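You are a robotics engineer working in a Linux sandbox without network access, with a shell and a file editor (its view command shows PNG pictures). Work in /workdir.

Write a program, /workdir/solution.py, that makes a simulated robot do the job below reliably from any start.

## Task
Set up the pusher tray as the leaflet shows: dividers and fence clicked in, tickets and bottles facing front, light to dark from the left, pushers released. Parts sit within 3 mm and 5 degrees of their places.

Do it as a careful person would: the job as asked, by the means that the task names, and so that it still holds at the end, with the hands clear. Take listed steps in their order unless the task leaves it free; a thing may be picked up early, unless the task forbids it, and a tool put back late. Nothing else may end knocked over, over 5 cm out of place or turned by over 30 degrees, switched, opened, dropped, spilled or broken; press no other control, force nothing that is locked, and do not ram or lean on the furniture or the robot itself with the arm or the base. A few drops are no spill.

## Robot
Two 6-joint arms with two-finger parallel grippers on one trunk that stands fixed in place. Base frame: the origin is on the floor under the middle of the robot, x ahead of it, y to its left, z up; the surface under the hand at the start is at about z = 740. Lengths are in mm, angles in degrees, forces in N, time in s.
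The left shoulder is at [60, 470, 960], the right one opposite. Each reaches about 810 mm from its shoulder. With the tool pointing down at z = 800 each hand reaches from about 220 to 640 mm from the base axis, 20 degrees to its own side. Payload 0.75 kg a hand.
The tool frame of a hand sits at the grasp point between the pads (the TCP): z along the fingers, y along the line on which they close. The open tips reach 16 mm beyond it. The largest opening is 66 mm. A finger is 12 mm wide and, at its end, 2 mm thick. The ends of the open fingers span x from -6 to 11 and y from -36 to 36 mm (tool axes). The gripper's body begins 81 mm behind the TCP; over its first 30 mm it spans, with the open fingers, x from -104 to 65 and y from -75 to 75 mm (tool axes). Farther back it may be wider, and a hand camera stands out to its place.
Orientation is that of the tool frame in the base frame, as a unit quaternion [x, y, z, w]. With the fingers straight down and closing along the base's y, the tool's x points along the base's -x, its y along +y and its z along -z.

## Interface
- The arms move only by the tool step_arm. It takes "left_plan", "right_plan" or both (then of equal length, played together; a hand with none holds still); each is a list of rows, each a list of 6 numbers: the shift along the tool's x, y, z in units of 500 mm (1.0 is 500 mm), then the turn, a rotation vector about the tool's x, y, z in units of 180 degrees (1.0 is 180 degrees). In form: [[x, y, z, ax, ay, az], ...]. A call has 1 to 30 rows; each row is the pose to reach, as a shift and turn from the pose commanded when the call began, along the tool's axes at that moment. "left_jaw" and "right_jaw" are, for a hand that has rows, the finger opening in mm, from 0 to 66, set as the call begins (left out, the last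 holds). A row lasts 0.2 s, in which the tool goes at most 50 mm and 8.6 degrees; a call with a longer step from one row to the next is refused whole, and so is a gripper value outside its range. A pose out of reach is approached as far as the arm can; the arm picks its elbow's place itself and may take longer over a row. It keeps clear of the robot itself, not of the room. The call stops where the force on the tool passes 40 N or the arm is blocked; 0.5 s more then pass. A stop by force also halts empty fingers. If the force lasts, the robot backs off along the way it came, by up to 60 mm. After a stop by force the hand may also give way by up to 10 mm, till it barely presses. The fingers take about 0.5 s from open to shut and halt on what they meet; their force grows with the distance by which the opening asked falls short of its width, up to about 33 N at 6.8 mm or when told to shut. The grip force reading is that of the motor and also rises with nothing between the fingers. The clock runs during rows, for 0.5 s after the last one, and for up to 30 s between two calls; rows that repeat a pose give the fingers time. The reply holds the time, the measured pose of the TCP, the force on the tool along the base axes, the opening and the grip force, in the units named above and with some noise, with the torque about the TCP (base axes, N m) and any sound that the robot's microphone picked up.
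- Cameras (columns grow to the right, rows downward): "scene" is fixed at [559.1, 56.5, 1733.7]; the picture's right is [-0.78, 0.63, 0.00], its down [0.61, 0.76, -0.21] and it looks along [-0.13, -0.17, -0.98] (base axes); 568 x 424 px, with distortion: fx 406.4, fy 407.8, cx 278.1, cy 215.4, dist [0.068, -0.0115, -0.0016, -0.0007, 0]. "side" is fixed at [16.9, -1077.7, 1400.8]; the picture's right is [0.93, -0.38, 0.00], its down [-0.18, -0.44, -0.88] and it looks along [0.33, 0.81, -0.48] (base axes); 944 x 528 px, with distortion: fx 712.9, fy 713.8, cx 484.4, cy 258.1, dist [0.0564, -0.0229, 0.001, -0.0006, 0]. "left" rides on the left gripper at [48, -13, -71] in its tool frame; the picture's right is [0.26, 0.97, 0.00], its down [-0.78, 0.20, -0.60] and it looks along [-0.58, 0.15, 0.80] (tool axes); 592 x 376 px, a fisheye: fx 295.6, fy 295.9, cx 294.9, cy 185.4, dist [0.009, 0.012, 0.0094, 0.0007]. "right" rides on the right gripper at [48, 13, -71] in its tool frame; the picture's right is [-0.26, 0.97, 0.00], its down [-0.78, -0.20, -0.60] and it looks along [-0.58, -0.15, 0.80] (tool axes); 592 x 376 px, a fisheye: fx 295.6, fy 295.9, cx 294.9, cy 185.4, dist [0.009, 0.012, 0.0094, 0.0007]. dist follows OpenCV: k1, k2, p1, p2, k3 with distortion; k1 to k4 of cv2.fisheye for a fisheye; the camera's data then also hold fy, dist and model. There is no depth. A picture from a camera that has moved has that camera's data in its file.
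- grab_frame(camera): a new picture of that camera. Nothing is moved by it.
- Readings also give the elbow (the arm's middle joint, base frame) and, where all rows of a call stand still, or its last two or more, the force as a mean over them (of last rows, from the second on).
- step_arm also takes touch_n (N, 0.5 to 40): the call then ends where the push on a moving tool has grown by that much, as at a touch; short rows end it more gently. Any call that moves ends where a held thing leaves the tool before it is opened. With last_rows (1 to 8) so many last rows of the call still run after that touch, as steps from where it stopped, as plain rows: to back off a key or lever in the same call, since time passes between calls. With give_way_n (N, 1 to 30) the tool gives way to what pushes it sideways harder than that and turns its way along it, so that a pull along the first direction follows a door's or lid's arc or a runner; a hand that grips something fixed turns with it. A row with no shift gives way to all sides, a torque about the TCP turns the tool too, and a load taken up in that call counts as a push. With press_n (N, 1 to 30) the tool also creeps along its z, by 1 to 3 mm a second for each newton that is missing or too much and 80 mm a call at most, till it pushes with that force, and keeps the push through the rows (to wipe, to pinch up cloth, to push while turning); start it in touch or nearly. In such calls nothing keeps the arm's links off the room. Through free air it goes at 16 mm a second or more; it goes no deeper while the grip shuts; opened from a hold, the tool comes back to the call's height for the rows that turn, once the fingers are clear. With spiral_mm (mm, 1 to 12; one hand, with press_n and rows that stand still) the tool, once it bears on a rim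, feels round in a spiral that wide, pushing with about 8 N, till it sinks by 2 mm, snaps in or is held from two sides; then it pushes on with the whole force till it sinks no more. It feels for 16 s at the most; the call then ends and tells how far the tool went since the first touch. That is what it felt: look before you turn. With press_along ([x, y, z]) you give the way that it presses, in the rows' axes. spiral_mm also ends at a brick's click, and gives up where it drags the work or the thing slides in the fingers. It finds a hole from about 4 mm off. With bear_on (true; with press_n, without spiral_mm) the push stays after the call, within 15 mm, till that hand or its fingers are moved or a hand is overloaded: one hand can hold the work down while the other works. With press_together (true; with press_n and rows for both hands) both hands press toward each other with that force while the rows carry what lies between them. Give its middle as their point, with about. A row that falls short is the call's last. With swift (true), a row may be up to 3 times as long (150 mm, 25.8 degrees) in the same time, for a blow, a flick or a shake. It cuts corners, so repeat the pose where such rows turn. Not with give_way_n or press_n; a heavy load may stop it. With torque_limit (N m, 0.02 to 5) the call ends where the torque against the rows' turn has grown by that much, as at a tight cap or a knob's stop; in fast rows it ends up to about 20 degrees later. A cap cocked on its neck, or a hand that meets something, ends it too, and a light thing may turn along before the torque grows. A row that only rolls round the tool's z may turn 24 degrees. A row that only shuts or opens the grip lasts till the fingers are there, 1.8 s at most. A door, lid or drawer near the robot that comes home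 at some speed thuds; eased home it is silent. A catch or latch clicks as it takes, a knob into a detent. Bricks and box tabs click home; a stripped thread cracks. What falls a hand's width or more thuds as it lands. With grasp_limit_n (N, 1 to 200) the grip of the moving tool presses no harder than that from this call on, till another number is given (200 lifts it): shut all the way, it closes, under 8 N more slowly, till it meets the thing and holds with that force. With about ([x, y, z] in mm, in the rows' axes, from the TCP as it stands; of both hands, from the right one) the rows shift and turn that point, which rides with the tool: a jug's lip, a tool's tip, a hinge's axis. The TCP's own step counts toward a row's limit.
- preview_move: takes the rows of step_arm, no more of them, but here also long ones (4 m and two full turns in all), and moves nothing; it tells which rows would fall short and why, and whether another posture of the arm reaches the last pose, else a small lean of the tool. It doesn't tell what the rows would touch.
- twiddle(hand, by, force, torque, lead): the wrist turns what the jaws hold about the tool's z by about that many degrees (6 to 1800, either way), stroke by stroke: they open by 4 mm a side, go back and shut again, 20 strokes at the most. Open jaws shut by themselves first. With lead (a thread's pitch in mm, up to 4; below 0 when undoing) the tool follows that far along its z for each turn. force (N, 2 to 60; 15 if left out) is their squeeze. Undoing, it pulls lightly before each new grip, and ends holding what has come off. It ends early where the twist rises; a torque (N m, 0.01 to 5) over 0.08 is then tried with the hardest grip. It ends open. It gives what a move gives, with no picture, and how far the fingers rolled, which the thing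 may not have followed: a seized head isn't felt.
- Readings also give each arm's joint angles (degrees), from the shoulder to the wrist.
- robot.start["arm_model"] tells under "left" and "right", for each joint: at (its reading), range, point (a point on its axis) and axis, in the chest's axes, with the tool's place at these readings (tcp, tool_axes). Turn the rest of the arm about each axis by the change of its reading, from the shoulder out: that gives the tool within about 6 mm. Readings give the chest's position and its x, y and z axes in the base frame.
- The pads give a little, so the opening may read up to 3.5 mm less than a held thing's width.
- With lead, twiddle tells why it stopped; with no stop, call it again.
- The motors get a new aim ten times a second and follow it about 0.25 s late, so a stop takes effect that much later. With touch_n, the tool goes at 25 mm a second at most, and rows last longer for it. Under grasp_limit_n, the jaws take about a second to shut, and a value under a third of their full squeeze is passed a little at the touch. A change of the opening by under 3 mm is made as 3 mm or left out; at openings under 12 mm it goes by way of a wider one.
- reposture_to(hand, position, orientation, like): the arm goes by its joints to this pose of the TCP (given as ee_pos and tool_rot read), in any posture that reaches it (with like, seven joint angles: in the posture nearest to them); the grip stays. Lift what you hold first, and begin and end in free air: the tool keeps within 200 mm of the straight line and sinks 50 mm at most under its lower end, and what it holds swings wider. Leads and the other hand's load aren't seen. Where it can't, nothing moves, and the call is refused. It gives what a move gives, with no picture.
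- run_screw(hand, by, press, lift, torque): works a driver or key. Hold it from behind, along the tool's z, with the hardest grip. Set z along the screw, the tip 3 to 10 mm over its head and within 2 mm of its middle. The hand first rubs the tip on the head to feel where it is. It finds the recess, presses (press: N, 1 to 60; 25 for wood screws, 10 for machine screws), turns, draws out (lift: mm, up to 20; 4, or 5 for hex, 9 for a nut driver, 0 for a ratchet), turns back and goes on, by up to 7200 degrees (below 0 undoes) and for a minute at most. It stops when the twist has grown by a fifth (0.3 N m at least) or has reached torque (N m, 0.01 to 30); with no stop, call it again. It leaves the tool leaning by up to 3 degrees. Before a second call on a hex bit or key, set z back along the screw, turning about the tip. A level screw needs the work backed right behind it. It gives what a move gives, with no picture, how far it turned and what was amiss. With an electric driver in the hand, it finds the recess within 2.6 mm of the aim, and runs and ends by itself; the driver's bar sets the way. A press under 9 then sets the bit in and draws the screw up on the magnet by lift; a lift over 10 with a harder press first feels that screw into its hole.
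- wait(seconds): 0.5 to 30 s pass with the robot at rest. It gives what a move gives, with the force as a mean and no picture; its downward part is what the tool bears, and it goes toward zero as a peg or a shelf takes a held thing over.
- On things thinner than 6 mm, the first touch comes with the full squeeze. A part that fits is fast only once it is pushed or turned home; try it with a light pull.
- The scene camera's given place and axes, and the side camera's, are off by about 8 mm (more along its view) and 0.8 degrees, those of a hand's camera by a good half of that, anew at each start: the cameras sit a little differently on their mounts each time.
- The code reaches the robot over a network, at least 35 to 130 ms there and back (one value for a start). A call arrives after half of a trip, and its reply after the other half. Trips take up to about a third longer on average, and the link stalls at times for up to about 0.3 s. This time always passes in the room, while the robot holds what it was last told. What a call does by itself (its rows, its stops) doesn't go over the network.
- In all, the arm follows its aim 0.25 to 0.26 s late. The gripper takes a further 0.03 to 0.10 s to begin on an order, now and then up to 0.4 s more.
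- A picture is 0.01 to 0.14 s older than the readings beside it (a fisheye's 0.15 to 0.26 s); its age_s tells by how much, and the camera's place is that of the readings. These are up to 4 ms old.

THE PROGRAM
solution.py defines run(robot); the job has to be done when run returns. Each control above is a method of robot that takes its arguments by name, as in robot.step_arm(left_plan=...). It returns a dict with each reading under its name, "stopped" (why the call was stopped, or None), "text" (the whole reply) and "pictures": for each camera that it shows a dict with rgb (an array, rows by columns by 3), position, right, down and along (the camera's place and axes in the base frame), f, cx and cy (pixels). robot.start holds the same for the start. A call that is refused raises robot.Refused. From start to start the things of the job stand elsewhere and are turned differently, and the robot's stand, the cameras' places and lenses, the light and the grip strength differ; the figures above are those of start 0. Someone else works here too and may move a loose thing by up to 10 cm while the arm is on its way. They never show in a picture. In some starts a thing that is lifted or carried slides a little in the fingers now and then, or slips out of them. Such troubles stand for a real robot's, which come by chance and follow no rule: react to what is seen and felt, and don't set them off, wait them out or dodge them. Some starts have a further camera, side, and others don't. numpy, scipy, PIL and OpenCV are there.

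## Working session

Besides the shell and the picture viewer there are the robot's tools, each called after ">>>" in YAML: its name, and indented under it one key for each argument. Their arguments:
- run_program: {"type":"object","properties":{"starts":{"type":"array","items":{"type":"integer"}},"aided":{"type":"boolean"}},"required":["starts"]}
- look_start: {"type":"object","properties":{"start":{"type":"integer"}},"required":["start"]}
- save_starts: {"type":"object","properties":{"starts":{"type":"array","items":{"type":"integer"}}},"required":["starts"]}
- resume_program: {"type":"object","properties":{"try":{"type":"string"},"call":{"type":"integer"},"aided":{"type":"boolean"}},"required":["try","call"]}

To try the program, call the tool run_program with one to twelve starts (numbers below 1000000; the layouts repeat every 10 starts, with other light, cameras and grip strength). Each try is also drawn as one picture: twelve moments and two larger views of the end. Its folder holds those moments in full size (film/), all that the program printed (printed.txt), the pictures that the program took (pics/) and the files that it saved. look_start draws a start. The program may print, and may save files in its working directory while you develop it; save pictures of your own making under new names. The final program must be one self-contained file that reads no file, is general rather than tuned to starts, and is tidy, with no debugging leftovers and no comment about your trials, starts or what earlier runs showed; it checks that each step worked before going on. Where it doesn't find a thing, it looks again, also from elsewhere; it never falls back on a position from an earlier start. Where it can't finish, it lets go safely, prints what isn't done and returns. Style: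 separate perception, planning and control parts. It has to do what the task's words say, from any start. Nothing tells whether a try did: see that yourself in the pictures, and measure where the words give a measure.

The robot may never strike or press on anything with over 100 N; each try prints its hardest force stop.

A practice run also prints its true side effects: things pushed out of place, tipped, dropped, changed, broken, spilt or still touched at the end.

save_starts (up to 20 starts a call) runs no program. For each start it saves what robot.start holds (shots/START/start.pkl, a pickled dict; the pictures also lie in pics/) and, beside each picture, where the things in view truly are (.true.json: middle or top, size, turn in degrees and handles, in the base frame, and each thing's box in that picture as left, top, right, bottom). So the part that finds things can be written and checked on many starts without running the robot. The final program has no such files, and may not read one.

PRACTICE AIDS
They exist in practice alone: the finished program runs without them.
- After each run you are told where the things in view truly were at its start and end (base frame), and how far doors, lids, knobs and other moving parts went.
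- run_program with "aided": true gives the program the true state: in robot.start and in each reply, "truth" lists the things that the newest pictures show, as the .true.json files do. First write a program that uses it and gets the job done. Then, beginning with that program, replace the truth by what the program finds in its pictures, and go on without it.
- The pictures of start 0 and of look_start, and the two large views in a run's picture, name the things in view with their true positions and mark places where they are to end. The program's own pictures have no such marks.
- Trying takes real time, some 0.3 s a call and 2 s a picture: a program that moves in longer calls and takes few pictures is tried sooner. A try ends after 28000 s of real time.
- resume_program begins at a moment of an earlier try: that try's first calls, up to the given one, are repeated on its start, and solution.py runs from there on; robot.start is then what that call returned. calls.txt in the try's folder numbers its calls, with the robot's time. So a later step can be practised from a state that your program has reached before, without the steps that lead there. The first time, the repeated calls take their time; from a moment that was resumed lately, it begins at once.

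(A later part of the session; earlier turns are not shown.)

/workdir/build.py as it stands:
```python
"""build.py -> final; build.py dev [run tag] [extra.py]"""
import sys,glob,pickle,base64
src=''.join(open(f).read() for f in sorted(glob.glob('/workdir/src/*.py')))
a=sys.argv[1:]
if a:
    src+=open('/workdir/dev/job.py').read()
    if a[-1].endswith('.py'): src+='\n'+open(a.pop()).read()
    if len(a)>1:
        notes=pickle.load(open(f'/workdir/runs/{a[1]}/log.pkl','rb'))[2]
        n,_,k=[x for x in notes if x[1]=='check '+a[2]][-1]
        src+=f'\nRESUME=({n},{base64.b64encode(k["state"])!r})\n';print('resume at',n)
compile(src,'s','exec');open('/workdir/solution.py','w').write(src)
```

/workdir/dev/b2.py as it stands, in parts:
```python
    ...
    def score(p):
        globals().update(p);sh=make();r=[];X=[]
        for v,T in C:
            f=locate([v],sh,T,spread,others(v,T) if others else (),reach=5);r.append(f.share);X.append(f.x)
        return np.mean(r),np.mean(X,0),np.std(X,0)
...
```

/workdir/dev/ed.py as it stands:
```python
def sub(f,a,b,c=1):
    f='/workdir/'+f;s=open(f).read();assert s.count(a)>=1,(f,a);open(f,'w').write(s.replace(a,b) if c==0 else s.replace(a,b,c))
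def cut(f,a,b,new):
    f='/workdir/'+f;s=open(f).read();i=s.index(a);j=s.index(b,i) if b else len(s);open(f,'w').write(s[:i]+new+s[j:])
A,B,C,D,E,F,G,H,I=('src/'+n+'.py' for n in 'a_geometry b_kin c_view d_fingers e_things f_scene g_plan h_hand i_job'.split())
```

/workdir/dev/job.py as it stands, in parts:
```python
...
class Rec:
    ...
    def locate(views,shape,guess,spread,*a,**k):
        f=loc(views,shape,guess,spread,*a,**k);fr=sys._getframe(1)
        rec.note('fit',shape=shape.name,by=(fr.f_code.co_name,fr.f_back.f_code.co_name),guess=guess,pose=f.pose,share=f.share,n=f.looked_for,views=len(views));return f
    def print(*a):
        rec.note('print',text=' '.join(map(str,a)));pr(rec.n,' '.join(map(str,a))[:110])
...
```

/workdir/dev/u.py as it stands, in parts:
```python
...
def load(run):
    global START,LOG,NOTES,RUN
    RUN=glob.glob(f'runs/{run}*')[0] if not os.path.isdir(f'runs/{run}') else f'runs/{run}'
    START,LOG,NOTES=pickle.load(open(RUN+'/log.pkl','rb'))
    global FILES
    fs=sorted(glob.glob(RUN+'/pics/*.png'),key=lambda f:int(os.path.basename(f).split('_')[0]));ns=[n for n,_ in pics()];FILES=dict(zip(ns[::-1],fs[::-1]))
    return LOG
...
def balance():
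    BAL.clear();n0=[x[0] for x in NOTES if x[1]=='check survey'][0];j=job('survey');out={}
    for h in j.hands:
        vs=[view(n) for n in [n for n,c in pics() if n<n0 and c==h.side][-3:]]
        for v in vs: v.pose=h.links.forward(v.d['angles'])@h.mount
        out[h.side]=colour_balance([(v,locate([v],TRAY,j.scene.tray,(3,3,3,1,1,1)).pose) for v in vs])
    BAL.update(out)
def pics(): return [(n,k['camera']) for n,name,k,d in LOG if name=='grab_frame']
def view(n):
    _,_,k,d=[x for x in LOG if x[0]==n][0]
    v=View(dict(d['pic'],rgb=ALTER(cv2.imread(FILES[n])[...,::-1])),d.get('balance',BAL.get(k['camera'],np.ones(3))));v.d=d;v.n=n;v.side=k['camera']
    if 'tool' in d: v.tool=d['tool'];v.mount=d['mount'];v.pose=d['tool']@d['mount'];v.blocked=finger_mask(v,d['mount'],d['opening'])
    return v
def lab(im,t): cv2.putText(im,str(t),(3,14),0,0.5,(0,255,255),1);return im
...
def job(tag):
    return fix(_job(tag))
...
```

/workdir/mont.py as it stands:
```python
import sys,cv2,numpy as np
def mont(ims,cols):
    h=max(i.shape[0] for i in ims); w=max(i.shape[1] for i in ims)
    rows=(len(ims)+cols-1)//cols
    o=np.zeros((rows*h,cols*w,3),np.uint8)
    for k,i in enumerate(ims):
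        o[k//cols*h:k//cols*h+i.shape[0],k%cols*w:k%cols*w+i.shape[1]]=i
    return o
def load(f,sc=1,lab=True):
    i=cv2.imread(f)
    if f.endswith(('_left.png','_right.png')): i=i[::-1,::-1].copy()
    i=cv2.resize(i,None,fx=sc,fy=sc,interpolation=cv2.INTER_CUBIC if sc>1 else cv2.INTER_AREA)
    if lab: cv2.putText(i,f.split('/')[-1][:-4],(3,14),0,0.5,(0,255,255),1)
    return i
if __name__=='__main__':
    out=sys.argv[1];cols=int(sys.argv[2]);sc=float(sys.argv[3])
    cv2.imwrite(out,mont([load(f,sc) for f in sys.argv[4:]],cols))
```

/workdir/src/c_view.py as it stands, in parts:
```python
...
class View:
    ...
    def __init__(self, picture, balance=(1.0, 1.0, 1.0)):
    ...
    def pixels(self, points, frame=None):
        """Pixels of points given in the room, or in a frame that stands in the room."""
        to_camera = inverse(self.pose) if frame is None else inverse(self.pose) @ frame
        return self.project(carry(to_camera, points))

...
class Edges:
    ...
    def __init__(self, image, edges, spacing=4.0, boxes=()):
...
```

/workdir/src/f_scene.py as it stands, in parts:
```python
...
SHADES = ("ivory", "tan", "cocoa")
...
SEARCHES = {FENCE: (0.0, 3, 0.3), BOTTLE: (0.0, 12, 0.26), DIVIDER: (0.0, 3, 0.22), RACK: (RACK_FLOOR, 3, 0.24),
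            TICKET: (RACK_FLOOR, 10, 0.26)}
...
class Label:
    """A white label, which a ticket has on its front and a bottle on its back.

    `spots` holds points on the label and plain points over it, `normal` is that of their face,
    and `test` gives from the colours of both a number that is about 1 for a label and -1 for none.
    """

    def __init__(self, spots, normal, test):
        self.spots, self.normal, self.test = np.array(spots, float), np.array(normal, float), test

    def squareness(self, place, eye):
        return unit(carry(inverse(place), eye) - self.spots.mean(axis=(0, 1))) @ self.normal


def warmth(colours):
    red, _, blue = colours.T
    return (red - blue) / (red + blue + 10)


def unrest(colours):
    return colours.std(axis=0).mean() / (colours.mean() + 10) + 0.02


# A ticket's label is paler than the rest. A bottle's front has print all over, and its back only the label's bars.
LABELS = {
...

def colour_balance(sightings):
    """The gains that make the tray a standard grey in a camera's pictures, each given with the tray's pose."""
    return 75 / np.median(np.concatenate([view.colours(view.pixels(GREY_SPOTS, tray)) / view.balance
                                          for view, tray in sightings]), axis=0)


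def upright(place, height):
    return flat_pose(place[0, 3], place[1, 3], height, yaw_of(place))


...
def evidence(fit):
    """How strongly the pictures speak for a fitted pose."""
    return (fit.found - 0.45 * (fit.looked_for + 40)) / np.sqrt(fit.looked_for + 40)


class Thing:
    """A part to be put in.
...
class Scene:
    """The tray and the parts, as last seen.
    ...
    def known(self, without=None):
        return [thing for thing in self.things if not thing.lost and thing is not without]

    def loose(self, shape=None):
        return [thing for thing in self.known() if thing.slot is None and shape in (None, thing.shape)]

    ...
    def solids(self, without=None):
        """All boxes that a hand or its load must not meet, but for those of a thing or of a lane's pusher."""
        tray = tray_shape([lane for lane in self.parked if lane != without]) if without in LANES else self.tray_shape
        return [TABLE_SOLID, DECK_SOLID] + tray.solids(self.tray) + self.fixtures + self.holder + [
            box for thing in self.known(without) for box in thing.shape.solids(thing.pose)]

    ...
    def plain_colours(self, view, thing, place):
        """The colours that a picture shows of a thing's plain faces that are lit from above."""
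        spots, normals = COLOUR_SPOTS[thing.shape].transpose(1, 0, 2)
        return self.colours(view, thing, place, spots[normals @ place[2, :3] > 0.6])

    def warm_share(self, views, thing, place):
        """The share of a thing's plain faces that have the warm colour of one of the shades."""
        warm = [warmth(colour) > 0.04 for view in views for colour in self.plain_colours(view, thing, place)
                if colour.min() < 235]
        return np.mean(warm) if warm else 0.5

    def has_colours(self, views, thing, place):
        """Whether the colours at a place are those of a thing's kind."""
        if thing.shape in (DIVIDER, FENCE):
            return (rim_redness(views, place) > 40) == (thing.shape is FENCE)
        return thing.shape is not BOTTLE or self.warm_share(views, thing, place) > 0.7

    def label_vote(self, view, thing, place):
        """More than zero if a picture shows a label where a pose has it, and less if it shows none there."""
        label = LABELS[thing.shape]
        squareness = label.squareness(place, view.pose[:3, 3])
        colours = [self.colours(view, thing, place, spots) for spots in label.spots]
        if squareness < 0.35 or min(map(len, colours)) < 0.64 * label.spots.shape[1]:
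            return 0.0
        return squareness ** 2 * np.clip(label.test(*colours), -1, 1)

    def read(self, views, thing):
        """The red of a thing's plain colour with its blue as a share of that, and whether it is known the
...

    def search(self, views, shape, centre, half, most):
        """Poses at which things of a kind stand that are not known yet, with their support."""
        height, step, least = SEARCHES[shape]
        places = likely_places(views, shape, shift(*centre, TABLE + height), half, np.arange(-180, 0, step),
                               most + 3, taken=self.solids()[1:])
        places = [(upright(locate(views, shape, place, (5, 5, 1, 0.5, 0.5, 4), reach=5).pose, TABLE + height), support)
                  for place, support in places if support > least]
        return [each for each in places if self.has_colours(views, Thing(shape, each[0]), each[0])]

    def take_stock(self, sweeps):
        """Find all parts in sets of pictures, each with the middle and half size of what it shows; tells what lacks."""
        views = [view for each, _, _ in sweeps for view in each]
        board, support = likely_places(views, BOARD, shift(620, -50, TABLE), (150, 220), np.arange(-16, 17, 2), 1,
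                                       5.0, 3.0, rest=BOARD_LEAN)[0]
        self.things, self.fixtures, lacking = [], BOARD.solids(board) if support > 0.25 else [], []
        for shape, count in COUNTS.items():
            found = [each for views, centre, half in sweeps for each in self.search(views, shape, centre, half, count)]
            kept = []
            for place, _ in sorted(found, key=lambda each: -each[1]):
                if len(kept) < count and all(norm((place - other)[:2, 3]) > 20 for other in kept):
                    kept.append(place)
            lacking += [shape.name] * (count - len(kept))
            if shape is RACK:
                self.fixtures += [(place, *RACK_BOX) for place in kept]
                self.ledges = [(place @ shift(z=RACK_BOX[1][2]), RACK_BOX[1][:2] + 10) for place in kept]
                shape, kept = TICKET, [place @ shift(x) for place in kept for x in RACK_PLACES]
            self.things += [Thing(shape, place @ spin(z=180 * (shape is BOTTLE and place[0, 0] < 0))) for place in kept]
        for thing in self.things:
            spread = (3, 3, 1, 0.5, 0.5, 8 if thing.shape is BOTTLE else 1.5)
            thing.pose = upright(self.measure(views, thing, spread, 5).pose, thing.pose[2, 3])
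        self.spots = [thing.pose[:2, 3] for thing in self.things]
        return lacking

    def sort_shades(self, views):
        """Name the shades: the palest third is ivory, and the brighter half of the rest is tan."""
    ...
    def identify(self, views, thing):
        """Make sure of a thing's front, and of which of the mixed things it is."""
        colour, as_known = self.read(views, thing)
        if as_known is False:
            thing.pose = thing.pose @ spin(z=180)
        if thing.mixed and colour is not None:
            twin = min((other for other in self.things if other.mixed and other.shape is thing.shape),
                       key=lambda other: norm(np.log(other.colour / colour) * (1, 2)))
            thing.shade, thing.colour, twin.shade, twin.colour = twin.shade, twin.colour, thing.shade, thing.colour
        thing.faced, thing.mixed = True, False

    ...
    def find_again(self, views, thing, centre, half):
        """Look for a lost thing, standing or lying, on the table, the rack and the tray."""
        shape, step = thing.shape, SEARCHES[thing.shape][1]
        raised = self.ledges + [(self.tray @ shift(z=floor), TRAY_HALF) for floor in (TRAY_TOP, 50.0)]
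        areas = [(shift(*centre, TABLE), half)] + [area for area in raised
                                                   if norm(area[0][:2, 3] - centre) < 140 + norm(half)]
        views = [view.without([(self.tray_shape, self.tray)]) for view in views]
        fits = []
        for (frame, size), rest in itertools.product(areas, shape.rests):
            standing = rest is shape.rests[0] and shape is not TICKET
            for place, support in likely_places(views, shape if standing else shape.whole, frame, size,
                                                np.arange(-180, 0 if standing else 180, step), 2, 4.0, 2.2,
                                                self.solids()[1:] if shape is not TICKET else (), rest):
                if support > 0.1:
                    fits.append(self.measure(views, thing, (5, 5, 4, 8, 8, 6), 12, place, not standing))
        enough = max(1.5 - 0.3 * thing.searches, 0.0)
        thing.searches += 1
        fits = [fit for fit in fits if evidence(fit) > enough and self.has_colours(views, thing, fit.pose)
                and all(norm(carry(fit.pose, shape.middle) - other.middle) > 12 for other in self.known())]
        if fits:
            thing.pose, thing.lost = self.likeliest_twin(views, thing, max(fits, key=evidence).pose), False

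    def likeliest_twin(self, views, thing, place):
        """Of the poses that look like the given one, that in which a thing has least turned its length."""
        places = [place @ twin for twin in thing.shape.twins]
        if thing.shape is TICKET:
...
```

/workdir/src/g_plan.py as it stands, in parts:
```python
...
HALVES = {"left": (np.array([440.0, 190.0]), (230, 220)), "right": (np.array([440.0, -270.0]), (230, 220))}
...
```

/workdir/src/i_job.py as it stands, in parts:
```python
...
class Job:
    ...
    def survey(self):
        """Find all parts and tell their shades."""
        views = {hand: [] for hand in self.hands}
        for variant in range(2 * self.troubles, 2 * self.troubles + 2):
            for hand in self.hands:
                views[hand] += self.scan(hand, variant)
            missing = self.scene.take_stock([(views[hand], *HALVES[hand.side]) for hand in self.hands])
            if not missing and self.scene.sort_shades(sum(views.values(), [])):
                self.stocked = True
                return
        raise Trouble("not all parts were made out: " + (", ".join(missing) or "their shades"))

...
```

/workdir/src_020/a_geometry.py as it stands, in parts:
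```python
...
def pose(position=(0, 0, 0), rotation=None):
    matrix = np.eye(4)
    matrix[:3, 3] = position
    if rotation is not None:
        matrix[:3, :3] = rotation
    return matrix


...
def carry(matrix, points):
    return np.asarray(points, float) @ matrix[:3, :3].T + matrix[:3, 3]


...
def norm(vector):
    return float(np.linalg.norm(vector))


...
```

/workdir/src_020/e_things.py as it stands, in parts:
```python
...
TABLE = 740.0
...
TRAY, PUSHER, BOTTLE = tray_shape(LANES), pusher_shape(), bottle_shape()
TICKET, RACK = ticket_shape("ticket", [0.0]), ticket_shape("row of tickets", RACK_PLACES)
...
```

```bash
cd /workdir && cat dev/u.py dev/n25.py dev/n20.py dev/job.py; ls runs shots | head -150 | tr '\n' ' '
```

```text
import sys,json,glob,os,pickle,time
sys.path.insert(0,'/workdir');os.chdir('/workdir')
for _f in sorted(glob.glob('/workdir/src/*.py')): exec(compile(open(_f).read(),_f,'exec'))
from mont import mont
np.set_printoptions(precision=2,suppress=True,linewidth=200)
def show(c,sc=1.5,gam=1.0):
    im=(255*(c.rgb[...,::-1]/255.)**gam).astype(np.uint8)
    im=cv2.resize(im,None,fx=sc,fy=sc,interpolation=cv2.INTER_CUBIC)
    return im
def dots(im,uv,col=(0,0,255),sc=1.5,r=1):
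    for p in (np.asarray(uv).reshape(-1,2)+.5)*sc-.5:
        if np.abs(p).max()<1e4: cv2.circle(im,tuple(np.round(p*16).astype(int)),int(r*16),col,-1,cv2.LINE_AA,4)
def maskline(im,view,sc=1.5):
    for c in cv2.findContours(view.blocked,cv2.RETR_LIST,cv2.CHAIN_APPROX_NONE)[0]: dots(im,c[::4,0],(0,255,255),sc,.7)
def flip(im): return im[::-1,::-1].copy()
def chest(st): return pose(st['chest position'])
def reading(o,h): return pose(o[h+'_ee_pos'],Rotation.from_quat(o[h+'_tool_rot']).as_matrix())
def load(run):
    global START,LOG,NOTES,RUN
    RUN=glob.glob(f'runs/{run}*')[0] if not os.path.isdir(f'runs/{run}') else f'runs/{run}'
    START,LOG,NOTES=pickle.load(open(RUN+'/log.pkl','rb'))
    global FILES
    fs=sorted(glob.glob(RUN+'/pics/*.png'),key=lambda f:int(os.path.basename(f).split('_')[0]));ns=[n for n,_ in pics()];FILES=dict(zip(ns[::-1],fs[::-1]))
    return LOG
BAL={};ALTER=lambda im:im
def balance():
    BAL.clear();n0=[x[0] for x in NOTES if x[1]=='check survey'][0];j=job('survey');out={}
    for h in j.hands:
        vs=[view(n) for n in [n for n,c in pics() if n<n0 and c==h.side][-3:]]
        for v in vs: v.pose=h.links.forward(v.d['angles'])@h.mount
        out[h.side]=colour_balance([(v,locate([v],TRAY,j.scene.tray,(3,3,3,1,1,1)).pose) for v in vs])
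    BAL.update(out)
def pics(): return [(n,k['camera']) for n,name,k,d in LOG if name=='grab_frame']
def view(n):
    _,_,k,d=[x for x in LOG if x[0]==n][0]
    v=View(dict(d['pic'],rgb=ALTER(cv2.imread(FILES[n])[...,::-1])),d.get('balance',BAL.get(k['camera'],np.ones(3))));v.d=d;v.n=n;v.side=k['camera']
    if 'tool' in d: v.tool=d['tool'];v.mount=d['mount'];v.pose=d['tool']@d['mount'];v.blocked=finger_mask(v,d['mount'],d['opening'])
    return v
def lab(im,t): cv2.putText(im,str(t),(3,14),0,0.5,(0,255,255),1);return im
def sheet(ns,cols=3,sc=1,out='v/a.png',gam=1.0):
    cv2.imwrite(out,mont([lab(flip(show(view(n),sc,gam)) if view(n).side in('left','right') else show(view(n),sc,gam),n) for n in ns],cols))
def moves(a,b,h='left'):
    K=Linkage(START['arm_model'][h],chest(START))
    for n,name,k,d in LOG:
        if a<=n<=b and name=='step_arm' and h+'_plan' in k:
            print(n,len(k[h+'_plan']),np.array(k[h+'_plan'][-1])*ROW_UNITS,'pos',d[h+'_ee_pos'],'q',np.array(d[h+'_joint angles'])[K.moving],'F',d.get(h+'_mean force',d[h+'_wrist_force']),d[h+'_gripper_width'],d['stopped'] or '',{a:b for a,b in d.items() if not a.startswith(('left_','right_','chest','time','stopped','left joints','right joints'))} or '')
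def lags(h='left',T=None):
    K=Linkage(START['arm_model'][h],chest(START));q=K.home.copy();T=K.home_tool if T is None else T;out=[]
    for n,name,k,d in LOG:
        if name=='reposture_to' and k['hand']==h: T=pose(k['position'],Rotation.from_quat(k['orientation']).as_matrix())
        elif name=='step_arm' and h+'_plan' in k: T=T@nudge(np.array(k[h+'_plan'][-1])*ROW_UNITS)
        else: continue
        qm=np.array(d[h+'_joint angles'])[K.moving]
        if d['stopped']: T=reading(d,h)
        qc=K.solve(T,qm);out.append((n,qc,qm,d))
    return out
def crop(v,cx,cy,w,h,sc,gam=1.0,pts=None):
    im=show(v,sc,gam)
    if pts is not None: dots(im,pts,sc=sc,r=1)
    im=flip(im);return im[max(0,int((cy-h/2)*sc)):int((cy+h/2)*sc),max(0,int((cx-w/2)*sc)):int((cx+w/2)*sc)]
def state(tag):
    n,_,k=[x for x in NOTES if x[1]=='check '+tag][-1];hs,st=pickle.loads(k['state']);H={}
    for d in hs:
        h=Hand.__new__(Hand);h.__dict__.update(d)
        for k in('links','read_links'):
            l=Linkage.__new__(Linkage);l.__dict__.update(d[k]);setattr(h,k,l)
        H[h.side]=h
    return H,st
def tagged(tag,side=None): return [v for v in (view(n) for n,t,_ in NOTES if t==tag) if side in(None,v.side)]
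def truths(W): return [(t['name'],W@flat_pose(t['centre'][0],t['centre'][1],t['foot_top_z'][0],t['yaw']+90)) for t in START['truth']]
def overlay(v,shape,T,sc=3,boxes=(),w=200,h=200):
    im=show(v,sc);ps=[]
    for e,c in zip(shape.layers,((0,0,255),(0,255,0),(255,0,255))):
        p=edge_pixels(v,e,inverse(v.pose)@T,[(inverse(T)@f,a,b) for f,a,b in boxes])[1];dots(im,p,c,sc,1);ps.append(p)
    p=np.concatenate(ps);c=(p.min(0)+p.max(0))/2 if len(p) else v.size/2
    x=int(np.clip(c[0]-w/2,0,v.size[0]-w)*sc);y=int(np.clip(c[1]-h/2,0,v.size[1]-h)*sc)
    im=im[y:y+int(h*sc),x:x+int(w*sc)];return flip(im) if v.fisheye else im
def close_views(tag,key,starts=range(20,30),run='009'):
    out=[]
    for s in starts:
        load(f'{run}_start{s}');H,(tray,W)=state('cal');TT=[T for n,T in truths(W) if key in n]
        for v in tagged(tag):
            T=min(TT,key=lambda T:norm((inverse(T)@v.tool)[:2,3]-((-10,0) if 'side' in tag else (-40,0))));v.s=s;v.all=truths(W);out.append((v,T))
    return out
_j=open('/workdir/dev/job.py').read();exec(_j[_j.index('import pickle'):_j.index('_run=run')])
def job(tag):
    return fix(_job(tag))
def fix(j):
    if j.scene and not hasattr(j.scene,"holder"): j.scene.holder=[];j.scene.ledges=[(f[0]@shift(z=12),RACK_BOX[1][:2]+10) for f in j.scene.fixtures[1:]]
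    return j
def _job(tag):
    return thaw([x for x in NOTES if x[1]=='check '+tag][-1][2]['state'])
def tpose(t):
    T=flat_pose(t['centre'][0],t['centre'][1],t['foot_top_z'][0],t['yaw']+90)
    return T@spin(z=-90) if 'ticket' in t['name'] else T
def truth_at(n):
    for m,name,k,d in LOG[::-1]:
        if m<=n and 'truth' in d: return d['truth']
    return START.get('truth',[])
def W0():
    S=[thaw(x[2]['state']).scene for x in NOTES if x[1].startswith('check')][0]
    return S.tray@inverse(tpose([t for t in START['truth'] if 'tray' in t['name']][0])) if 'truth' in START else np.eye(4)
def story(a=0,b=9999,mv=False):
    W=W0();ev=[(n,1,t,k) for n,t,k in NOTES]+[(n,0,name,(k,d)) for n,name,k,d in LOG];ev.sort(key=lambda e:e[:2])
    f1=lambda x:' '.join('%.1f'%v for v in x)
    for n,_,t,k in ev:
        if not a<=n<=b: continue
        if t=='fit' and (k['by'][1] in ('colour','take_stock','read','is_gone') or k['by'][0]=='search'): continue
        if t=='fit':
            c=[W@tpose(x) for x in truth_at(n) if k['shape'] in x['name']];e=''
            if c:
                T=min(c,key=lambda T:norm((T-k['pose'])[:3,3]));e=as_six(inverse(T)@k['pose']) if (inverse(T)@k['pose'])[0,0]>0 else as_six(inverse(T@spin(z=180))@k['pose']);e=f1(e) if norm(e[:3])<25 else ''
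            print(n,'  ',k['shape'],k['by'][0] if k['by'][0]!='measure' else k['by'][1],'%.2f/%d'%(k['share'],k['n']),'| d',f1(as_six(inverse(k['guess'])@k['pose'])),'| err',e)
        elif t=='pick': print(n,'PICK',k['side'],k['thing'],'->',k['slot'],'p%.0f h%.0f'%(pitch_of(k['grasp']),heading_of(k['grasp'])),f1(k['pose'][:3,3]))
        elif t=='print': print(n,'PRINT',k['text'])
        elif t=='step_arm':
            k,d=k;s='left' if 'left_plan' in k else 'right'
            if d['stopped'] or 'heard' in d or mv:
                print(n,d['stack'][1:3],f1(d['tool'][:3,3]) if 'tool' in d else '','miss '+f1(np.r_[(d['tool']-d['goal'])[:3,3]]) if 'goal' in d and 'tool' in d else '','F',f1(d.get(s+'_mean force',d[s+'_wrist_force'])),'w',d[s+'_gripper_width'],d.get('heard',''),(d['stopped'] or '')[:120])
exec(open('/workdir/dev/u.py').read())
# colours of things in survey, pick and identify views
R=[]
for r in sorted(sum((glob.glob(f'runs/{p}_*') for p in sys.argv[1:]),[])):
    load(os.path.basename(r))
    if not any(t=='check divider 4' for _,t,_ in NOTES): continue
    balance();S=job('divider 4').scene;n0=[x[0] for x in NOTES if x[1]=='check divider 4'][0];n1=[x[0] for x in NOTES if x[1]=='check survey'][0]
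    V=[view(n) for n,c in pics() if n1<n<=n0];ref={}
    for t in S.loose(BOTTLE)+S.loose(TICKET):
        c,_=S.read(V,t);R.append((r[5:],'survey',t.shape.name,t.shade,c,S.warm_share(V[5:],t,t.pose)));ref.setdefault(t.shape,[]).append((t.shade,c))
    for n,tag,k in NOTES:
        if tag in('identify','pick') and k['thing'].split()[0] in SHADES and tilt_of(k['pose'])<10 and not r.startswith('runs/021'):
            m=[x for x in LOG if x[0]>n and x[1]=='grab_frame'][0];Sx=thaw([x for x in NOTES if x[0]<=n and x[1].startswith('check')][-1][2]['state']).scene
            t=min(Sx.loose(),key=lambda t:norm((t.pose-k['pose'])[:2,3]));v=view(m[0]);t.pose=Sx.measure([v],t,(4,4,1.5,.5,.5,6),12).pose;c,_=Sx.read([v],t)
            if c is None: continue
            d=sorted((min(norm(np.log(x/c)*(1,2)) for s,x in ref[t.shape] if s==sh),sh) for sh in SHADES);own=[x for x,s in d if s==t.shade][0];oth=min(x for x,s in d if s!=t.shade)
            R.append((r[5:],tag,t.shape.name,t.shade,c,Sx.warm_share([v],t,t.pose),oth-own))
pickle.dump(R,open(f'v/cols{sys.argv[1]}.pkl','wb'))
exec(open('/workdir/dev/u.py').read())
load('021_start116');n0=[x[0] for x in NOTES if x[1]=='check survey'][0]
ns=[n for n,c in pics() if n>n0][:10];print(ns)
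sheet(ns[5:9],2,1.0)
j=job('end');S=Scene(j.scene.tray);V=[view(n) for n in ns];W=S.tray@inverse(tpose([t for t in START['truth'] if 'tray' in t['name']][0]))
for t in START['truth']:
    if 'bottle' in t['name']:
        T=W@tpose(t);th=Thing(BOTTLE,T);f=S.measure(V[5:],th,(3,3,1,.5,.5,8),8)
        c=np.concatenate([S.plain_colours(v,th,f.pose) for v in V[5:]])
        print(t['name'][5:10],round(f.share,2),round(S.warm_share(V[5:],th,f.pose),2),np.median(c,0),np.percentile(warmth(c),[10,50,90]))
print([(p[:2,3].round(),round(s,2)) for p,s in likely_places(V[5:],BOTTLE,shift(*HALVES['right'][0],TABLE),HALVES['right'][1],np.arange(-180,0,12),12,taken=S.solids()[1:])])


import pickle, sys, traceback, zlib, base64, time, io
np.set_printoptions(precision=2,suppress=True,linewidth=200)
QUIET=True
_SH=dict(TRAY=TRAY,PUSHER=PUSHER,TICKET=TICKET,BOTTLE=BOTTLE,DIVIDER=DIVIDER,FENCE=FENCE)
def _ids():
    d={'shape '+k:v for k,v in _SH.items()}
    d.update({'slot %d'%i:s for i,s in enumerate(SLOTS+STOPOVERS)});return d
def freeze(o):
    ids={id(v):k for k,v in _ids().items()};memo={}
    def f(x):
        if id(x) in ids: return ('@id',ids[id(x)])
        if isinstance(x,Rec) or type(x).__name__=='Robot': return ('@robot',)
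        if isinstance(x,View): return None
        if isinstance(x,Shape): return ('@tray',)
        if type(x).__name__ in('Job','Hand','Linkage','Scene','Thing','Transfer','Slot','Grasp'):
            if id(x) in memo: return ('@ref',memo[id(x)])
            memo[id(x)]=len(memo);n=memo[id(x)];return ('@obj',n,type(x).__name__,{k:f(v) for k,v in x.__dict__.items()})
        if isinstance(x,list): return [f(v) for v in x]
        if isinstance(x,tuple): return ('@tuple',[f(v) for v in x])
        if isinstance(x,dict): return ('@dict',[(f(k),f(v)) for k,v in x.items()])
        return x
    return zlib.compress(pickle.dumps(f(o)))
def thaw(b,robot=None):
    ids=_ids();memo={}
    def f(x):
        if isinstance(x,list): return [f(v) for v in x]
        if isinstance(x,tuple) and x and isinstance(x[0],str):
            if x[0]=='@tuple': return tuple(f(v) for v in x[1])
            if x[0]=='@id': return ids[x[1]]
            if x[0]=='@robot': return robot
            if x[0]=='@tray': return None
            if x[0]=='@ref': return memo[x[1]]
            if x[0]=='@dict': return {f(k):f(v) for k,v in x[1]}
            if x[0]=='@obj':
                c=globals()[x[2]];o=memo[x[1]]=c.__new__(c);o.__dict__.update({k:f(v) for k,v in x[3].items()})
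                if x[2]=='Scene' and o.tray_shape is None:o.tray_shape=tray_shape(o.parked)
                if x[2]=='Scene' and not hasattr(o,'holder'):o.holder=[];o.ledges=[(f[0]@shift(z=12),RACK_BOX[1][:2]+10) for f in o.fixtures[1:]]
                if x[2]=='Hand' and not hasattr(o,'balance'):o.balance=np.ones(3)
                if x[2]=='Thing' and not hasattr(o,'searches'):o.searches=0
                if x[2]=='Hand' and not hasattr(o,'barred'):o.barred=[];o.refuge=None
                if x[2]=='Job' and not hasattr(o,'out'):
                    o.out=[o.working] if o.working else []
                    if o.working:o.working.refuge=o.refuge
                return o
        return x
    return f(pickle.loads(zlib.decompress(b)))
class Rec:
    def __init__(s,robot,n=0):
        s.r=robot;s.start=robot.start;s.Refused=robot.Refused;s.n=n;s.log=[];s.notes=[];s.hands=[]
    def __getattr__(s,name):
        if name.startswith('__'): raise AttributeError(name)
        f=getattr(s.r,name)
        def g(**k):
            o=f(**k);s.n+=1
            d={a:b for a,b in o.items() if a not in('pictures','text')}
            fr=sys._getframe(1);st=[]
            while fr and len(st)<9: st.append(fr.f_code.co_name);fr=fr.f_back
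            d['stack']=st
            if o.get('stopped'): d['text']=o['text']
            if name=='grab_frame':
                d['pic']={a:b for a,b in o['pictures'][k['camera']].items() if a!='rgb'}
                for h in s.hands:
                    if h.side==k['camera']: d.update(tool=h.tool,mount=h.mount,opening=h.opening,angles=h.angles,balance=h.balance)
            else: d.pop('truth',None)
            s.log.append((s.n,name,k,d))
            return o
        return g
    def note(s,tag,**k): s.notes.append((s.n,tag,k))
    def save(s): pickle.dump(({a:b for a,b in s.start.items() if a!='pictures'},s.log,s.notes),open('log.pkl','wb'))
_run=run
def run(robot):
    global locate,print
    rec=Rec(robot);loc=locate;pr=print
    def locate(views,shape,guess,spread,*a,**k):
        f=loc(views,shape,guess,spread,*a,**k);fr=sys._getframe(1)
        rec.note('fit',shape=shape.name,by=(fr.f_code.co_name,fr.f_back.f_code.co_name),guess=guess,pose=f.pose,share=f.share,n=f.looked_for,views=len(views));return f
    def print(*a):
        rec.note('print',text=' '.join(map(str,a)));pr(rec.n,' '.join(map(str,a))[:110])
    def wrapm(cls,name,before=None,after=None):
        m=getattr(cls,name,None)
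        if m is None:return
        def w(self,*a,**k):
            if before:before(self,*a)
            r=m(self,*a,**k)
            if after:after(self,r,*a,**k)
            return r
        setattr(cls,name,w)
    init=Job.__init__
    def new(self,r):
        if 'RESUME' in globals(): rec.n=RESUME[0];self.__dict__.update(thaw(base64.b64decode(RESUME[1]),rec).__dict__)
        else: init(self,r)
        rec.hands=self.hands;rec.job=self
    Job.__init__=new
    wrapm(Job,'advance',lambda j:rec.note('check '+open_slots(j.scene)[0].name,state=freeze(j)))
    wrapm(Job,'recover',lambda j:rec.note('check recover %d'%j.troubles,state=freeze(j)))
    wrapm(Job,'inspect',lambda j:rec.note('check inspect',state=freeze(j)))
    wrapm(Job,'identify',lambda j,t:rec.note('identify',thing=str(t),pose=t.pose))
    wrapm(Scene,'find_again',None,lambda s,r,v,t,*a:print('find',t,'LOST' if t.lost else (t.middle.round(),round(tilt_of(t.pose)),round(yaw_of(t.pose)))))
    wrapm(Job,'survey',lambda j:rec.note('check survey',state=freeze(j)))
    wrapm(Job,'release',lambda j,l,*a:rec.note('check pusher %d'%l,state=freeze(j)))
    wrapm(Job,'pick',lambda j,t,*a:rec.note('pick',side=t.hand.side,thing=str(t.thing),pose=t.thing.pose,grasp=t.grasp.tool,slot=t.slot.name if t.slot else 'table',place=t.place,cost=t.cost))
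    wrapm(Hand,'take',None,lambda h,r,*a,**k:rec.log and rec.log[-1][3].update(tool=h.tool))
    wrapm(Job,'lower',None,lambda j,r,h,s,*a,**k:r<(6.5 if s.clicks else 4) or print('high',s.name,round(r,1)))
    wrapm(Hand,'move',None,lambda h,r,*a,**k:rec.log[-1][3].update(goal=a[-1]))
    t0=time.process_time();global MOST_TROUBLES;MOST_TROUBLES=globals().get('DEV_TROUBLES',4)
    try: (experiment if 'experiment' in globals() else _run)(rec)
    except Exception: pr(rec.n,traceback.format_exc()[-500:])
    try: rec.note('check end',state=freeze(rec.job))
    except Exception: pass
    pr('calls',rec.n,'cpu',round(time.process_time()-t0))
    rec.save()
runs: 002_start0 003_start0 004_start0 004_start1 004_start2 005_start0 005_start1 006_start0 007_start0 008_start0 009_start20 009_start21 009_start22 009_start23 009_start24 009_start25 009_start26 009_start27 009_start28 009_start29 010_start30 010_start31 010_start34 011_start34 012_start34 013_start40 013_start41 013_start42 013_start43 013_start45 013_start46 013_start47 013_start48 013_start49 014_start45 014_start48 014_start49 015_start50 015_start51 015_start52 015_start53 015_start54 015_start55 015_start56 015_start57 015_start58 015_start59 015_start64 015_start68 016_start55 017_start55 018_start60 018_start61 018_start62 018_start63 018_start65 018_start66 018_start67 018_start69 018_start70 018_start72 018_start74 018_start78 019_start80 019_start82 019_start87 020_start100 020_start101 020_start102 020_start103 020_start104 020_start105 020_start106 020_start107 020_start108 020_start109 021_start110 021_start111 021_start113 021_start114 021_start115 021_start116 021_start117 021_start118  shots: 0 1 10 11 12 13 14 15 16 17 18 19 2 3 4 5 5000 5001 5002 5003 5004 5005 5006 5007 5008 5009 5010 5011 5012 5013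 5014 5015 5016 5017 5018 5019 5020 5021 5022 5023 5024 5025 5026 5027 5028 5029 5030 5031 5032 5033 5034 5035 5036 5037 5038 5039 5040 5041 5042 5043 5044 5045 5046 
```

```bash
cd /workdir && ls v/cols* && cat > dev/n26.py <<'X'
exec(open('/workdir/dev/u.py').read())
R=sum((pickle.load(open(f,'rb')) for f in glob.glob('v/cols*.pkl')),[])
for tag in('survey','identify','pick'):
  for kind in('bottle','ticket'):
    for sh in SHADES:
        r=[x for x in R if x[1]==tag and x[2]==kind and x[3]==sh and x[4] is not None]
        if not r: continue
        c=np.array([x[4] for x in r]);print(tag,kind,sh,len(r),'red',np.percentile(c[:,0],[0,50,100]),'b/r',np.percentile(c[:,1],[0,50,100]),'warm',np.percentile([x[5] for x in r],[0,5,50]),'margin',np.percentile([x[6] for x in r],[0,5,50]) if tag!='survey' else '')
X
python3 dev/n26.py
```

```text
v/cols020.pkl
survey bottle ivory 30 red [174.73 222.36 320.17] b/r [0.74 0.79 0.84] warm [0.95 0.97 1.  ] margin 
survey bottle tan 30 red [157.65 207.22 283.25] b/r [0.49 0.5  0.56] warm [1. 1. 1.] margin 
survey bottle cocoa 30 red [ 95.   120.93 158.84] b/r [0.51 0.57 0.64] warm [0.85 0.86 1.  ] margin 
survey ticket ivory 10 red [200.29 240.69 274.25] b/r [0.89 0.94 0.96] warm [0.  0.  0.5] margin 
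survey ticket tan 10 red [186.28 246.94 272.96] b/r [0.67 0.7  0.75] warm [1. 1. 1.] margin 
survey ticket cocoa 10 red [114.06 173.19 206.93] b/r [0.74 0.77 0.79] warm [0.   0.   0.88] margin 
identify bottle ivory 4 red [180.16 221.43 238.49] b/r [0.76 0.79 0.8 ] warm [1. 1. 1.] margin [0.51 0.53 0.7 ]
identify bottle tan 3 red [183.49 227.   273.45] b/r [0.52 0.54 0.54] warm [1. 1. 1.] margin [0.27 0.29 0.45]
identify bottle cocoa 6 red [ 95.42 113.01 176.79] b/r [0.63 0.67 0.69] warm [1. 1. 1.] margin [0.28 0.3  0.47]
identify ticket ivory 1 red [276.64 276.64 276.64] b/r [0.83 0.83 0.83] warm [1. 1. 1.] margin [-0.03 -0.03 -0.03]
identify ticket tan 5 red [227.93 247.73 282.88] b/r [0.55 0.57 0.58] warm [1. 1. 1.] margin [0.15 0.15 0.29]
pick bottle ivory 33 red [170.48 214.95 295.65] b/r [0.74 0.77 0.83] warm [1. 1. 1.] margin [0.58 0.59 0.72]
pick bottle tan 31 red [163.5  202.77 248.57] b/r [0.48 0.51 0.54] warm [1. 1. 1.] margin [0.16 0.37 0.44]
pick bottle cocoa 30 red [ 94.89 120.87 156.84] b/r [0.57 0.61 0.65] warm [1. 1. 1.] margin [0.37 0.38 0.5 ]
pick ticket ivory 10 red [243.3  296.49 320.02] b/r [0.8  0.85 0.89] warm [0.5  0.57 1.  ] margin [-0.05 -0.01  0.14]
pick ticket tan 14 red [164.4  261.67 286.78] b/r [0.57 0.63 0.8 ] warm [1. 1. 1.] margin [-0.06 -0.06  0.32]
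pick ticket cocoa 10 red [136.69 175.18 192.1 ] b/r [0.67 0.71 0.74] warm [1. 1. 1.] margin [0.02 0.03 0.15]
```

```bash
cd /workdir && cat dev/n15.py; cat > dev/n27.py <<'X'
exec(open('/workdir/dev/u.py').read())
ims=[]
for r in ('020_start100','020_start103','020_start105','020_start107'):
    load(r)
    for n,tag,k in NOTES:
        if tag in('identify','pick') and 'ticket' in k['thing'] and len(ims)<16:
            m=[x for x in LOG if x[0]>n and x[1]=='grab_frame'][0];v=view(m[0])
            c=v.pixels(carry(k['pose'],[(0,0,22)]))[0];x,y=np.clip(c-40,0,v.size-80).astype(int)
            ims.append(lab(cv2.resize(v.rgb[y:y+80,x:x+80,::-1][::-1,::-1],None,fx=2.5,fy=2.5,interpolation=cv2.INTER_CUBIC),r[-3:]+' '+tag[:4]+' '+k['thing'][:3]))
cv2.imwrite('v/a.png',mont(ims,6))
X
python3 dev/n27.py
```

```text
exec(open('/workdir/dev/u.py').read())
R=[]
for r in sorted(sum((glob.glob(f'runs/{p}_*') for p in sys.argv[1:]),[])):
    load(os.path.basename(r));W=W0();L=LABELS[TICKET];S=job('divider 4').scene if any(t=='check divider 4' for _,t,_ in NOTES) else None
    if S is None: continue
    n0=[x[0] for x in NOTES if x[1]=='check divider 4'][0]
    for n,name,k,d in LOG:
        if name=='grab_frame' and 'scan' in d['stack'] and k['camera']=='left' and n<=n0:
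            v=view(n)
            for t in S.loose(TICKET):
                f=S.measure([v],t,(2,2,1,.3,.3,1),3)
                if f.share>.3:
                    for fl,p in enumerate((f.pose,f.pose@spin(z=180))):
                        cs=[S.colours(v,t,p,s) for s in L.spots]
                        if L.squareness(p,v.pose[:3,3])>.35 and min(map(len,cs))>=18: R.append((fl,t.shade,warmth(cs[1]).mean()-warmth(cs[0]).mean(),t.faced))
for fl in (0,1):
    for sh in SHADES:
        s=np.sort([x[2] for x in R if x[0]==fl and x[1]==sh])
        if len(s): print(fl,sh,len(s),s[:4],np.median(s).round(2),s[-4:])
print(np.mean([x[3] for x in R]))
```

View /workdir/v/a.png

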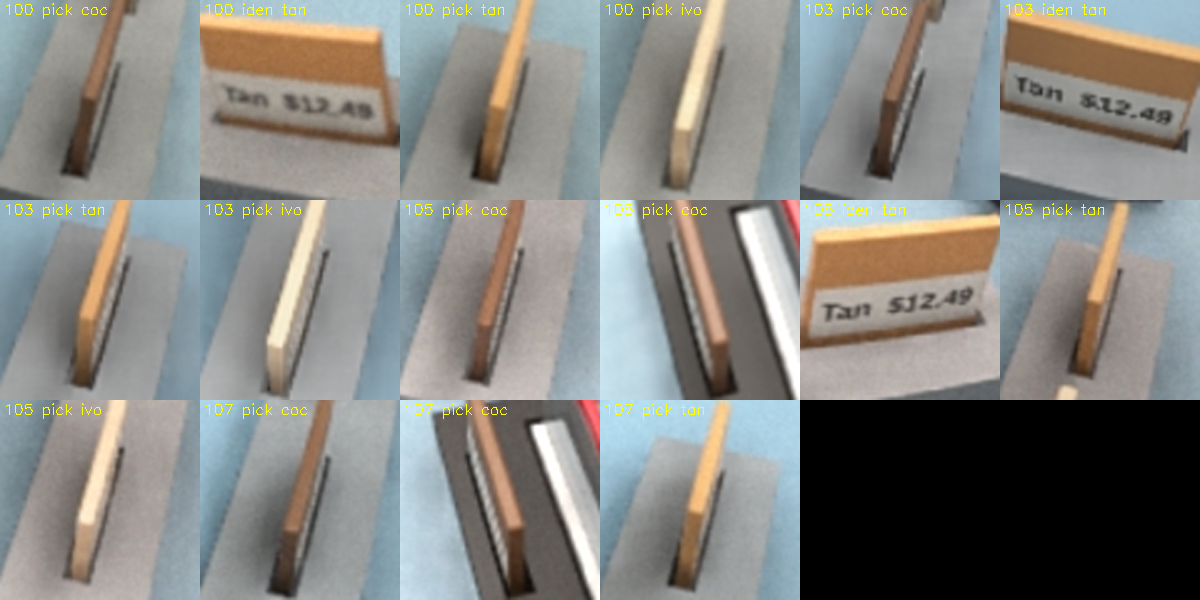

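```bash
cd /workdir && PYTHONPATH=dev python3 - <<'X'
from ed import *
cut(F,"# A ticket's label is paler than the rest.","def colour_balance",'''def print_score(label, plain):
    return np.log(unrest(label) / unrest(plain) / 2.4) / 0.4


def pallor_score(label, plain):
    return (warmth(plain).mean() - warmth(label).mean()) / 0.06 - 1


# A ticket's label has print on it and is paler than the rest. A bottle's front has print all over,
# and its back only the label's bars.
LABELS = {
    TICKET: Label([[(x, -1.7, z) for x in np.linspace(-14, 14, 13) for z in np.linspace(low, low + 6, 5)]
                   for low in (18, 31.5)], (0, -1, 0), (print_score, pallor_score)),
    BOTTLE: Label([[(12.3, y, z) for y in np.linspace(-9, 9, 7) for z in np.linspace(low, low + 15, 9)]
                   for low in (13, 35.5)], (1, 0, 0), (print_score,))}


''')
sub(F,'''    and `test` gives from the colours of both a number that is about 1 for a label and -1 for none.
''','''    and each of the `scores` gives from the colours of both a number that is about 1 for a label and -1 for none.
''')
sub(F,'''    def __init__(self, spots, normal, test):
        self.spots, self.normal, self.test = np.array(spots, float), np.array(normal, float), test
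''','''    def __init__(self, spots, normal, scores):
        self.spots, self.normal, self.scores = np.array(spots, float), np.array(normal, float), scores
''')
sub(F,"np.clip(label.test(*colours), -1, 1)","np.clip(max(score(*colours) for score in label.scores), -1, 1)")
cut(F,"    def warm_share(","    def has_colours",'''    def warm_share(self, views, thing, place):
        """The share of a thing's plain faces that have the warm colour of one of the shades; glare tells nothing."""
        values = np.concatenate([warmth(self.plain_colours(view, thing, place)) for view in views])
        return ((values > 0.035).sum() + 0.6) / (np.count_nonzero(values) + 1)

''')
sub(F,'''        places = [(upright(locate(views, shape, place, (5, 5, 1, 0.5, 0.5, 4), reach=5).pose, TABLE + height), support)
                  for place, support in places if support > least]
        return [each for each in places if self.has_colours(views, Thing(shape, each[0]), each[0])]
''','''        found = []
        for place, support in places:
            if support > least:
                place = upright(locate(views, shape, place, (5, 5, 1, 0.5, 0.5, 4), reach=5).pose, TABLE + height)
                if not self.has_colours(views, Thing(shape, place), place):
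                    support *= 0.65 * (shape is BOTTLE)
                found += [(place, support)] * int(support > least)
        return found
''')
X
cat dev/n2.py
```

```text
exec(open('/workdir/dev/u.py').read())
for r in sys.argv[1:]:
    load(r);t0=time.time()
    j=thaw([x for x in NOTES if x[1].startswith('check divider')][0][2]['state'])
    n0=[x[0] for x in NOTES if x[1]=='check survey'][0]
    ns=[n for n,c in pics() if n>n0][:10];V=[view(n) for n in ns]
    S=Scene(j.scene.tray)
    lack=S.take_stock([(V[:5],*HALVES['left']),(V[5:],*HALVES['right'])])
    d=max(min(norm((t.pose-o.pose)[:2,3]) for o in j.scene.things if o.shape is t.shape) for t in S.things)
    ws=min(S.warm_share(V[5:],t,t.pose) for t in S.things if t.shape is BOTTLE)
    h=j.hands[1];pr=[plan_reading(j.hands,S,t) for t in S.things if t.shape is BOTTLE]
    print(r,lack,round(d,1),round(ws,2),'reading plans',sum(p is not None for p in pr),'direct',sum(direct_transfer(j.hands,S,t,t.pose,BOTTLE_SLOTS[8]) is not None for t in S.things if t.shape is BOTTLE),round(time.time()-t0))
```

```bash
cd /workdir && cat > dev/n28.py <<'X'
exec(open('/workdir/dev/u.py').read())
cv2.setNumThreads(1)
rng=np.random.default_rng(0)
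def alt(g=(1,1,1),blur=0,noise=0):
    def f(im):
        x=im.astype(np.float32)*np.float32(g)
        if blur:x=cv2.GaussianBlur(x,(0,0),blur)
        return np.clip(x+noise*rng.standard_normal(x.shape),0,255).astype(np.uint8)
    return f
A=dict(none=alt(),bright=alt((1.35,)*3),dark=alt((.6,)*3,0,3),blue=alt((.85,1,1.17)),yellow=alt((1.1,1.08,.82)),soft=alt(blur=.9),noisy=alt(noise=9))
for r in sys.argv[2:]:
    load(r);ALTER=A['none']
    n0=[x[0] for x in NOTES if x[1]=='check survey'][0];ns=[n for n,c in pics() if n>n0][:10]
    ref=job('divider 4').scene if any(t=='check divider 4' for _,t,_ in NOTES) else None
    for a in sys.argv[1].split(','):
        ALTER=A[a];balance();V=[view(n) for n in ns];S=Scene(job('survey').scene.tray)
        lack=S.take_stock([(V[:5],*HALVES['left']),(V[5:],*HALVES['right'])]);ok=not lack and S.sort_shades(V)
        if ref is None: print(r,a,lack,ok,[(str(t),t.faced) for t in S.things if t.shade]);ref=S;continue
        bad=[];dm=0
        for t in S.things:
            o=min((o for o in ref.things if o.shape is t.shape),key=lambda o:norm((t.pose-o.pose)[:2,3]));d=norm((t.pose-o.pose)[:2,3]);dm=max(dm,d)
            if d>5 or (ok and o.shade!=t.shade) or (t.shape in LABELS and t.pose[:3,0]@o.pose[:3,0]<.95): bad.append((str(t),str(o),round(d)))
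        print(r[4:],a,lack,ok,round(dm,1),bad,'unfaced',[str(t) for t in S.things if not t.faced],flush=True)
X
(python3 dev/n28.py none,bright,blue,yellow 021_start116 020_start100 020_start101 020_start102 020_start103 020_start104 > v/o1.txt 2>&1 &) ; timeout 570 python3 dev/n28.py bright,dark,soft,blue 020_start105 020_start106 020_start107 020_start108 020_start109 > v/o2.txt 2>&1; sleep 30; cat v/o1.txt v/o2.txt | cut -c1-260
```

```text
Still running in the background as job /tmp/bash_jobs.1000/f81c1847700e (pid 9077).
```

```bash
cd /workdir && sleep 120; cat v/o1.txt v/o2.txt | cut -c1-260
```

```text
021_start116 none [] True [('tan bottle', True), ('tan bottle', True), ('ivory bottle', True), ('cocoa bottle', True), ('tan bottle', True), ('ivory bottle', True), ('cocoa bottle', True), ('ivory bottle', True), ('cocoa bottle', False), ('cocoa ticket', False
start116 bright ['fence', 'divider', 'divider', 'divider', 'divider'] False 0.8 [] unfaced ['bottle', 'bottle', 'bottle', 'bottle', 'bottle', 'bottle', 'bottle', 'bottle', 'bottle', 'ticket', 'ticket', 'ticket']
start116 blue [] True 0.6 [] unfaced ['cocoa bottle', 'cocoa ticket']
start116 yellow [] True 1.1 [] unfaced ['cocoa bottle', 'cocoa ticket']
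start100 none [] True 0.1 [] unfaced ['tan bottle', 'cocoa bottle', 'tan ticket']
start100 bright ['fence', 'divider', 'divider'] False 89.2 [('ticket', 'cocoa ticket', 80), ('ticket', 'cocoa ticket', 80), ('ticket', 'ivory ticket', 89)] unfaced ['bottle', 'bottle', 'bottle', 'bottle', 'bottle', 'bottle', 'bottle', 'bottle', 'bottle', 'tick
start100 blue [] True 0.8 [] unfaced ['tan bottle', 'cocoa bottle', 'tan ticket']
start100 yellow [] True 0.6 [] unfaced ['tan bottle', 'cocoa bottle', 'tan ticket']
start105 bright ['divider', 'divider'] False 2.2 [] unfaced ['bottle', 'bottle', 'bottle', 'bottle', 'bottle', 'bottle', 'bottle', 'bottle', 'bottle', 'ticket', 'ticket', 'ticket']
start105 dark ['bottle', 'divider', 'row of tickets'] False 0.4 [] unfaced ['bottle', 'bottle', 'bottle', 'bottle', 'bottle', 'bottle', 'bottle', 'bottle']
start105 soft [] True 0.6 [] unfaced ['cocoa bottle', 'tan ticket']
start105 blue ['bottle'] False 1.1 [] unfaced ['bottle', 'bottle', 'bottle', 'bottle', 'bottle', 'bottle', 'bottle', 'bottle', 'ticket', 'ticket', 'ticket']
start106 bright [] True 1.3 [] unfaced ['cocoa bottle', 'tan ticket']
start106 dark ['row of tickets'] False 0.8 [] unfaced ['bottle', 'bottle', 'bottle', 'bottle', 'bottle', 'bottle', 'bottle', 'bottle', 'bottle']
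```

```bash
cd /workdir && pkill -f n28.py; PYTHONPATH=dev python3 - <<'X'
from ed import *
sub(F,'''    def search(self, views, shape, centre, half, most):
        """Poses at which things of a kind stand that are not known yet, with their support."""
        height, step, least = SEARCHES[shape]
''','''    def search(self, views, shape, centre, half, rigour):
        """Poses at which things of a kind stand that are not known yet, with their support."""
        height, step, least = SEARCHES[shape]
''')
sub(F,"most + 3, taken=self.solids()[1:])","COUNTS[shape] + 3, taken=self.solids()[1:])")
sub(F,"            if support > least:\n","            if support > least * rigour:\n")
sub(F,"int(support > least)","int(support > least * rigour)")
sub(F,"def take_stock(self, sweeps):","def take_stock(self, sweeps, rigour):")
sub(F,"self.search(views, shape, centre, half, count)]","self.search(views, shape, centre, half, rigour)]")
sub(I,'''            missing = self.scene.take_stock([(views[hand], *HALVES[hand.side]) for hand in self.hands])
''','''            missing = self.scene.take_stock([(views[hand], *HALVES[hand.side]) for hand in self.hands],
                                            max(0.85 ** variant, 0.5))
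''')
sub(F,'''        if as_known is False:
            thing.pose''','''        if as_known is False and not thing.faced:
            thing.pose''')
sub(F,'''        fits = [fit for fit in fits if evidence(fit) > enough and self.has_colours(views, thing, fit.pose)
                and all(norm(carry(fit.pose, shape.middle) - other.middle) > 12 for other in self.known())]
        if fits:
            thing.pose, thing.lost = self.likeliest_twin(views, thing, max(fits, key=evidence).pose), False
''','''        fits = [fit for fit in fits if evidence(fit) > enough and self.has_colours(views, thing, fit.pose)
                and all(norm(carry(fit.pose, shape.middle) - other.middle) > 12 for other in self.known())]
        if fits:
            thing.pose, thing.lost = self.likeliest_twin(views, thing, max(fits, key=evidence).pose), False
            # A bottle that has tipped over may have taken others with it.
            for other in self.loose(BOTTLE) if shape is BOTTLE and not thing.stands else ():
                other.mixed = True
''')
X
sed -i 's/HALVES\[.right.\])\]);ok/HALVES["right"])],1.0);ok/' dev/n28.py; grep -c '1.0);ok' dev/n28.py; python3 build.py dev
```

```text
1
```

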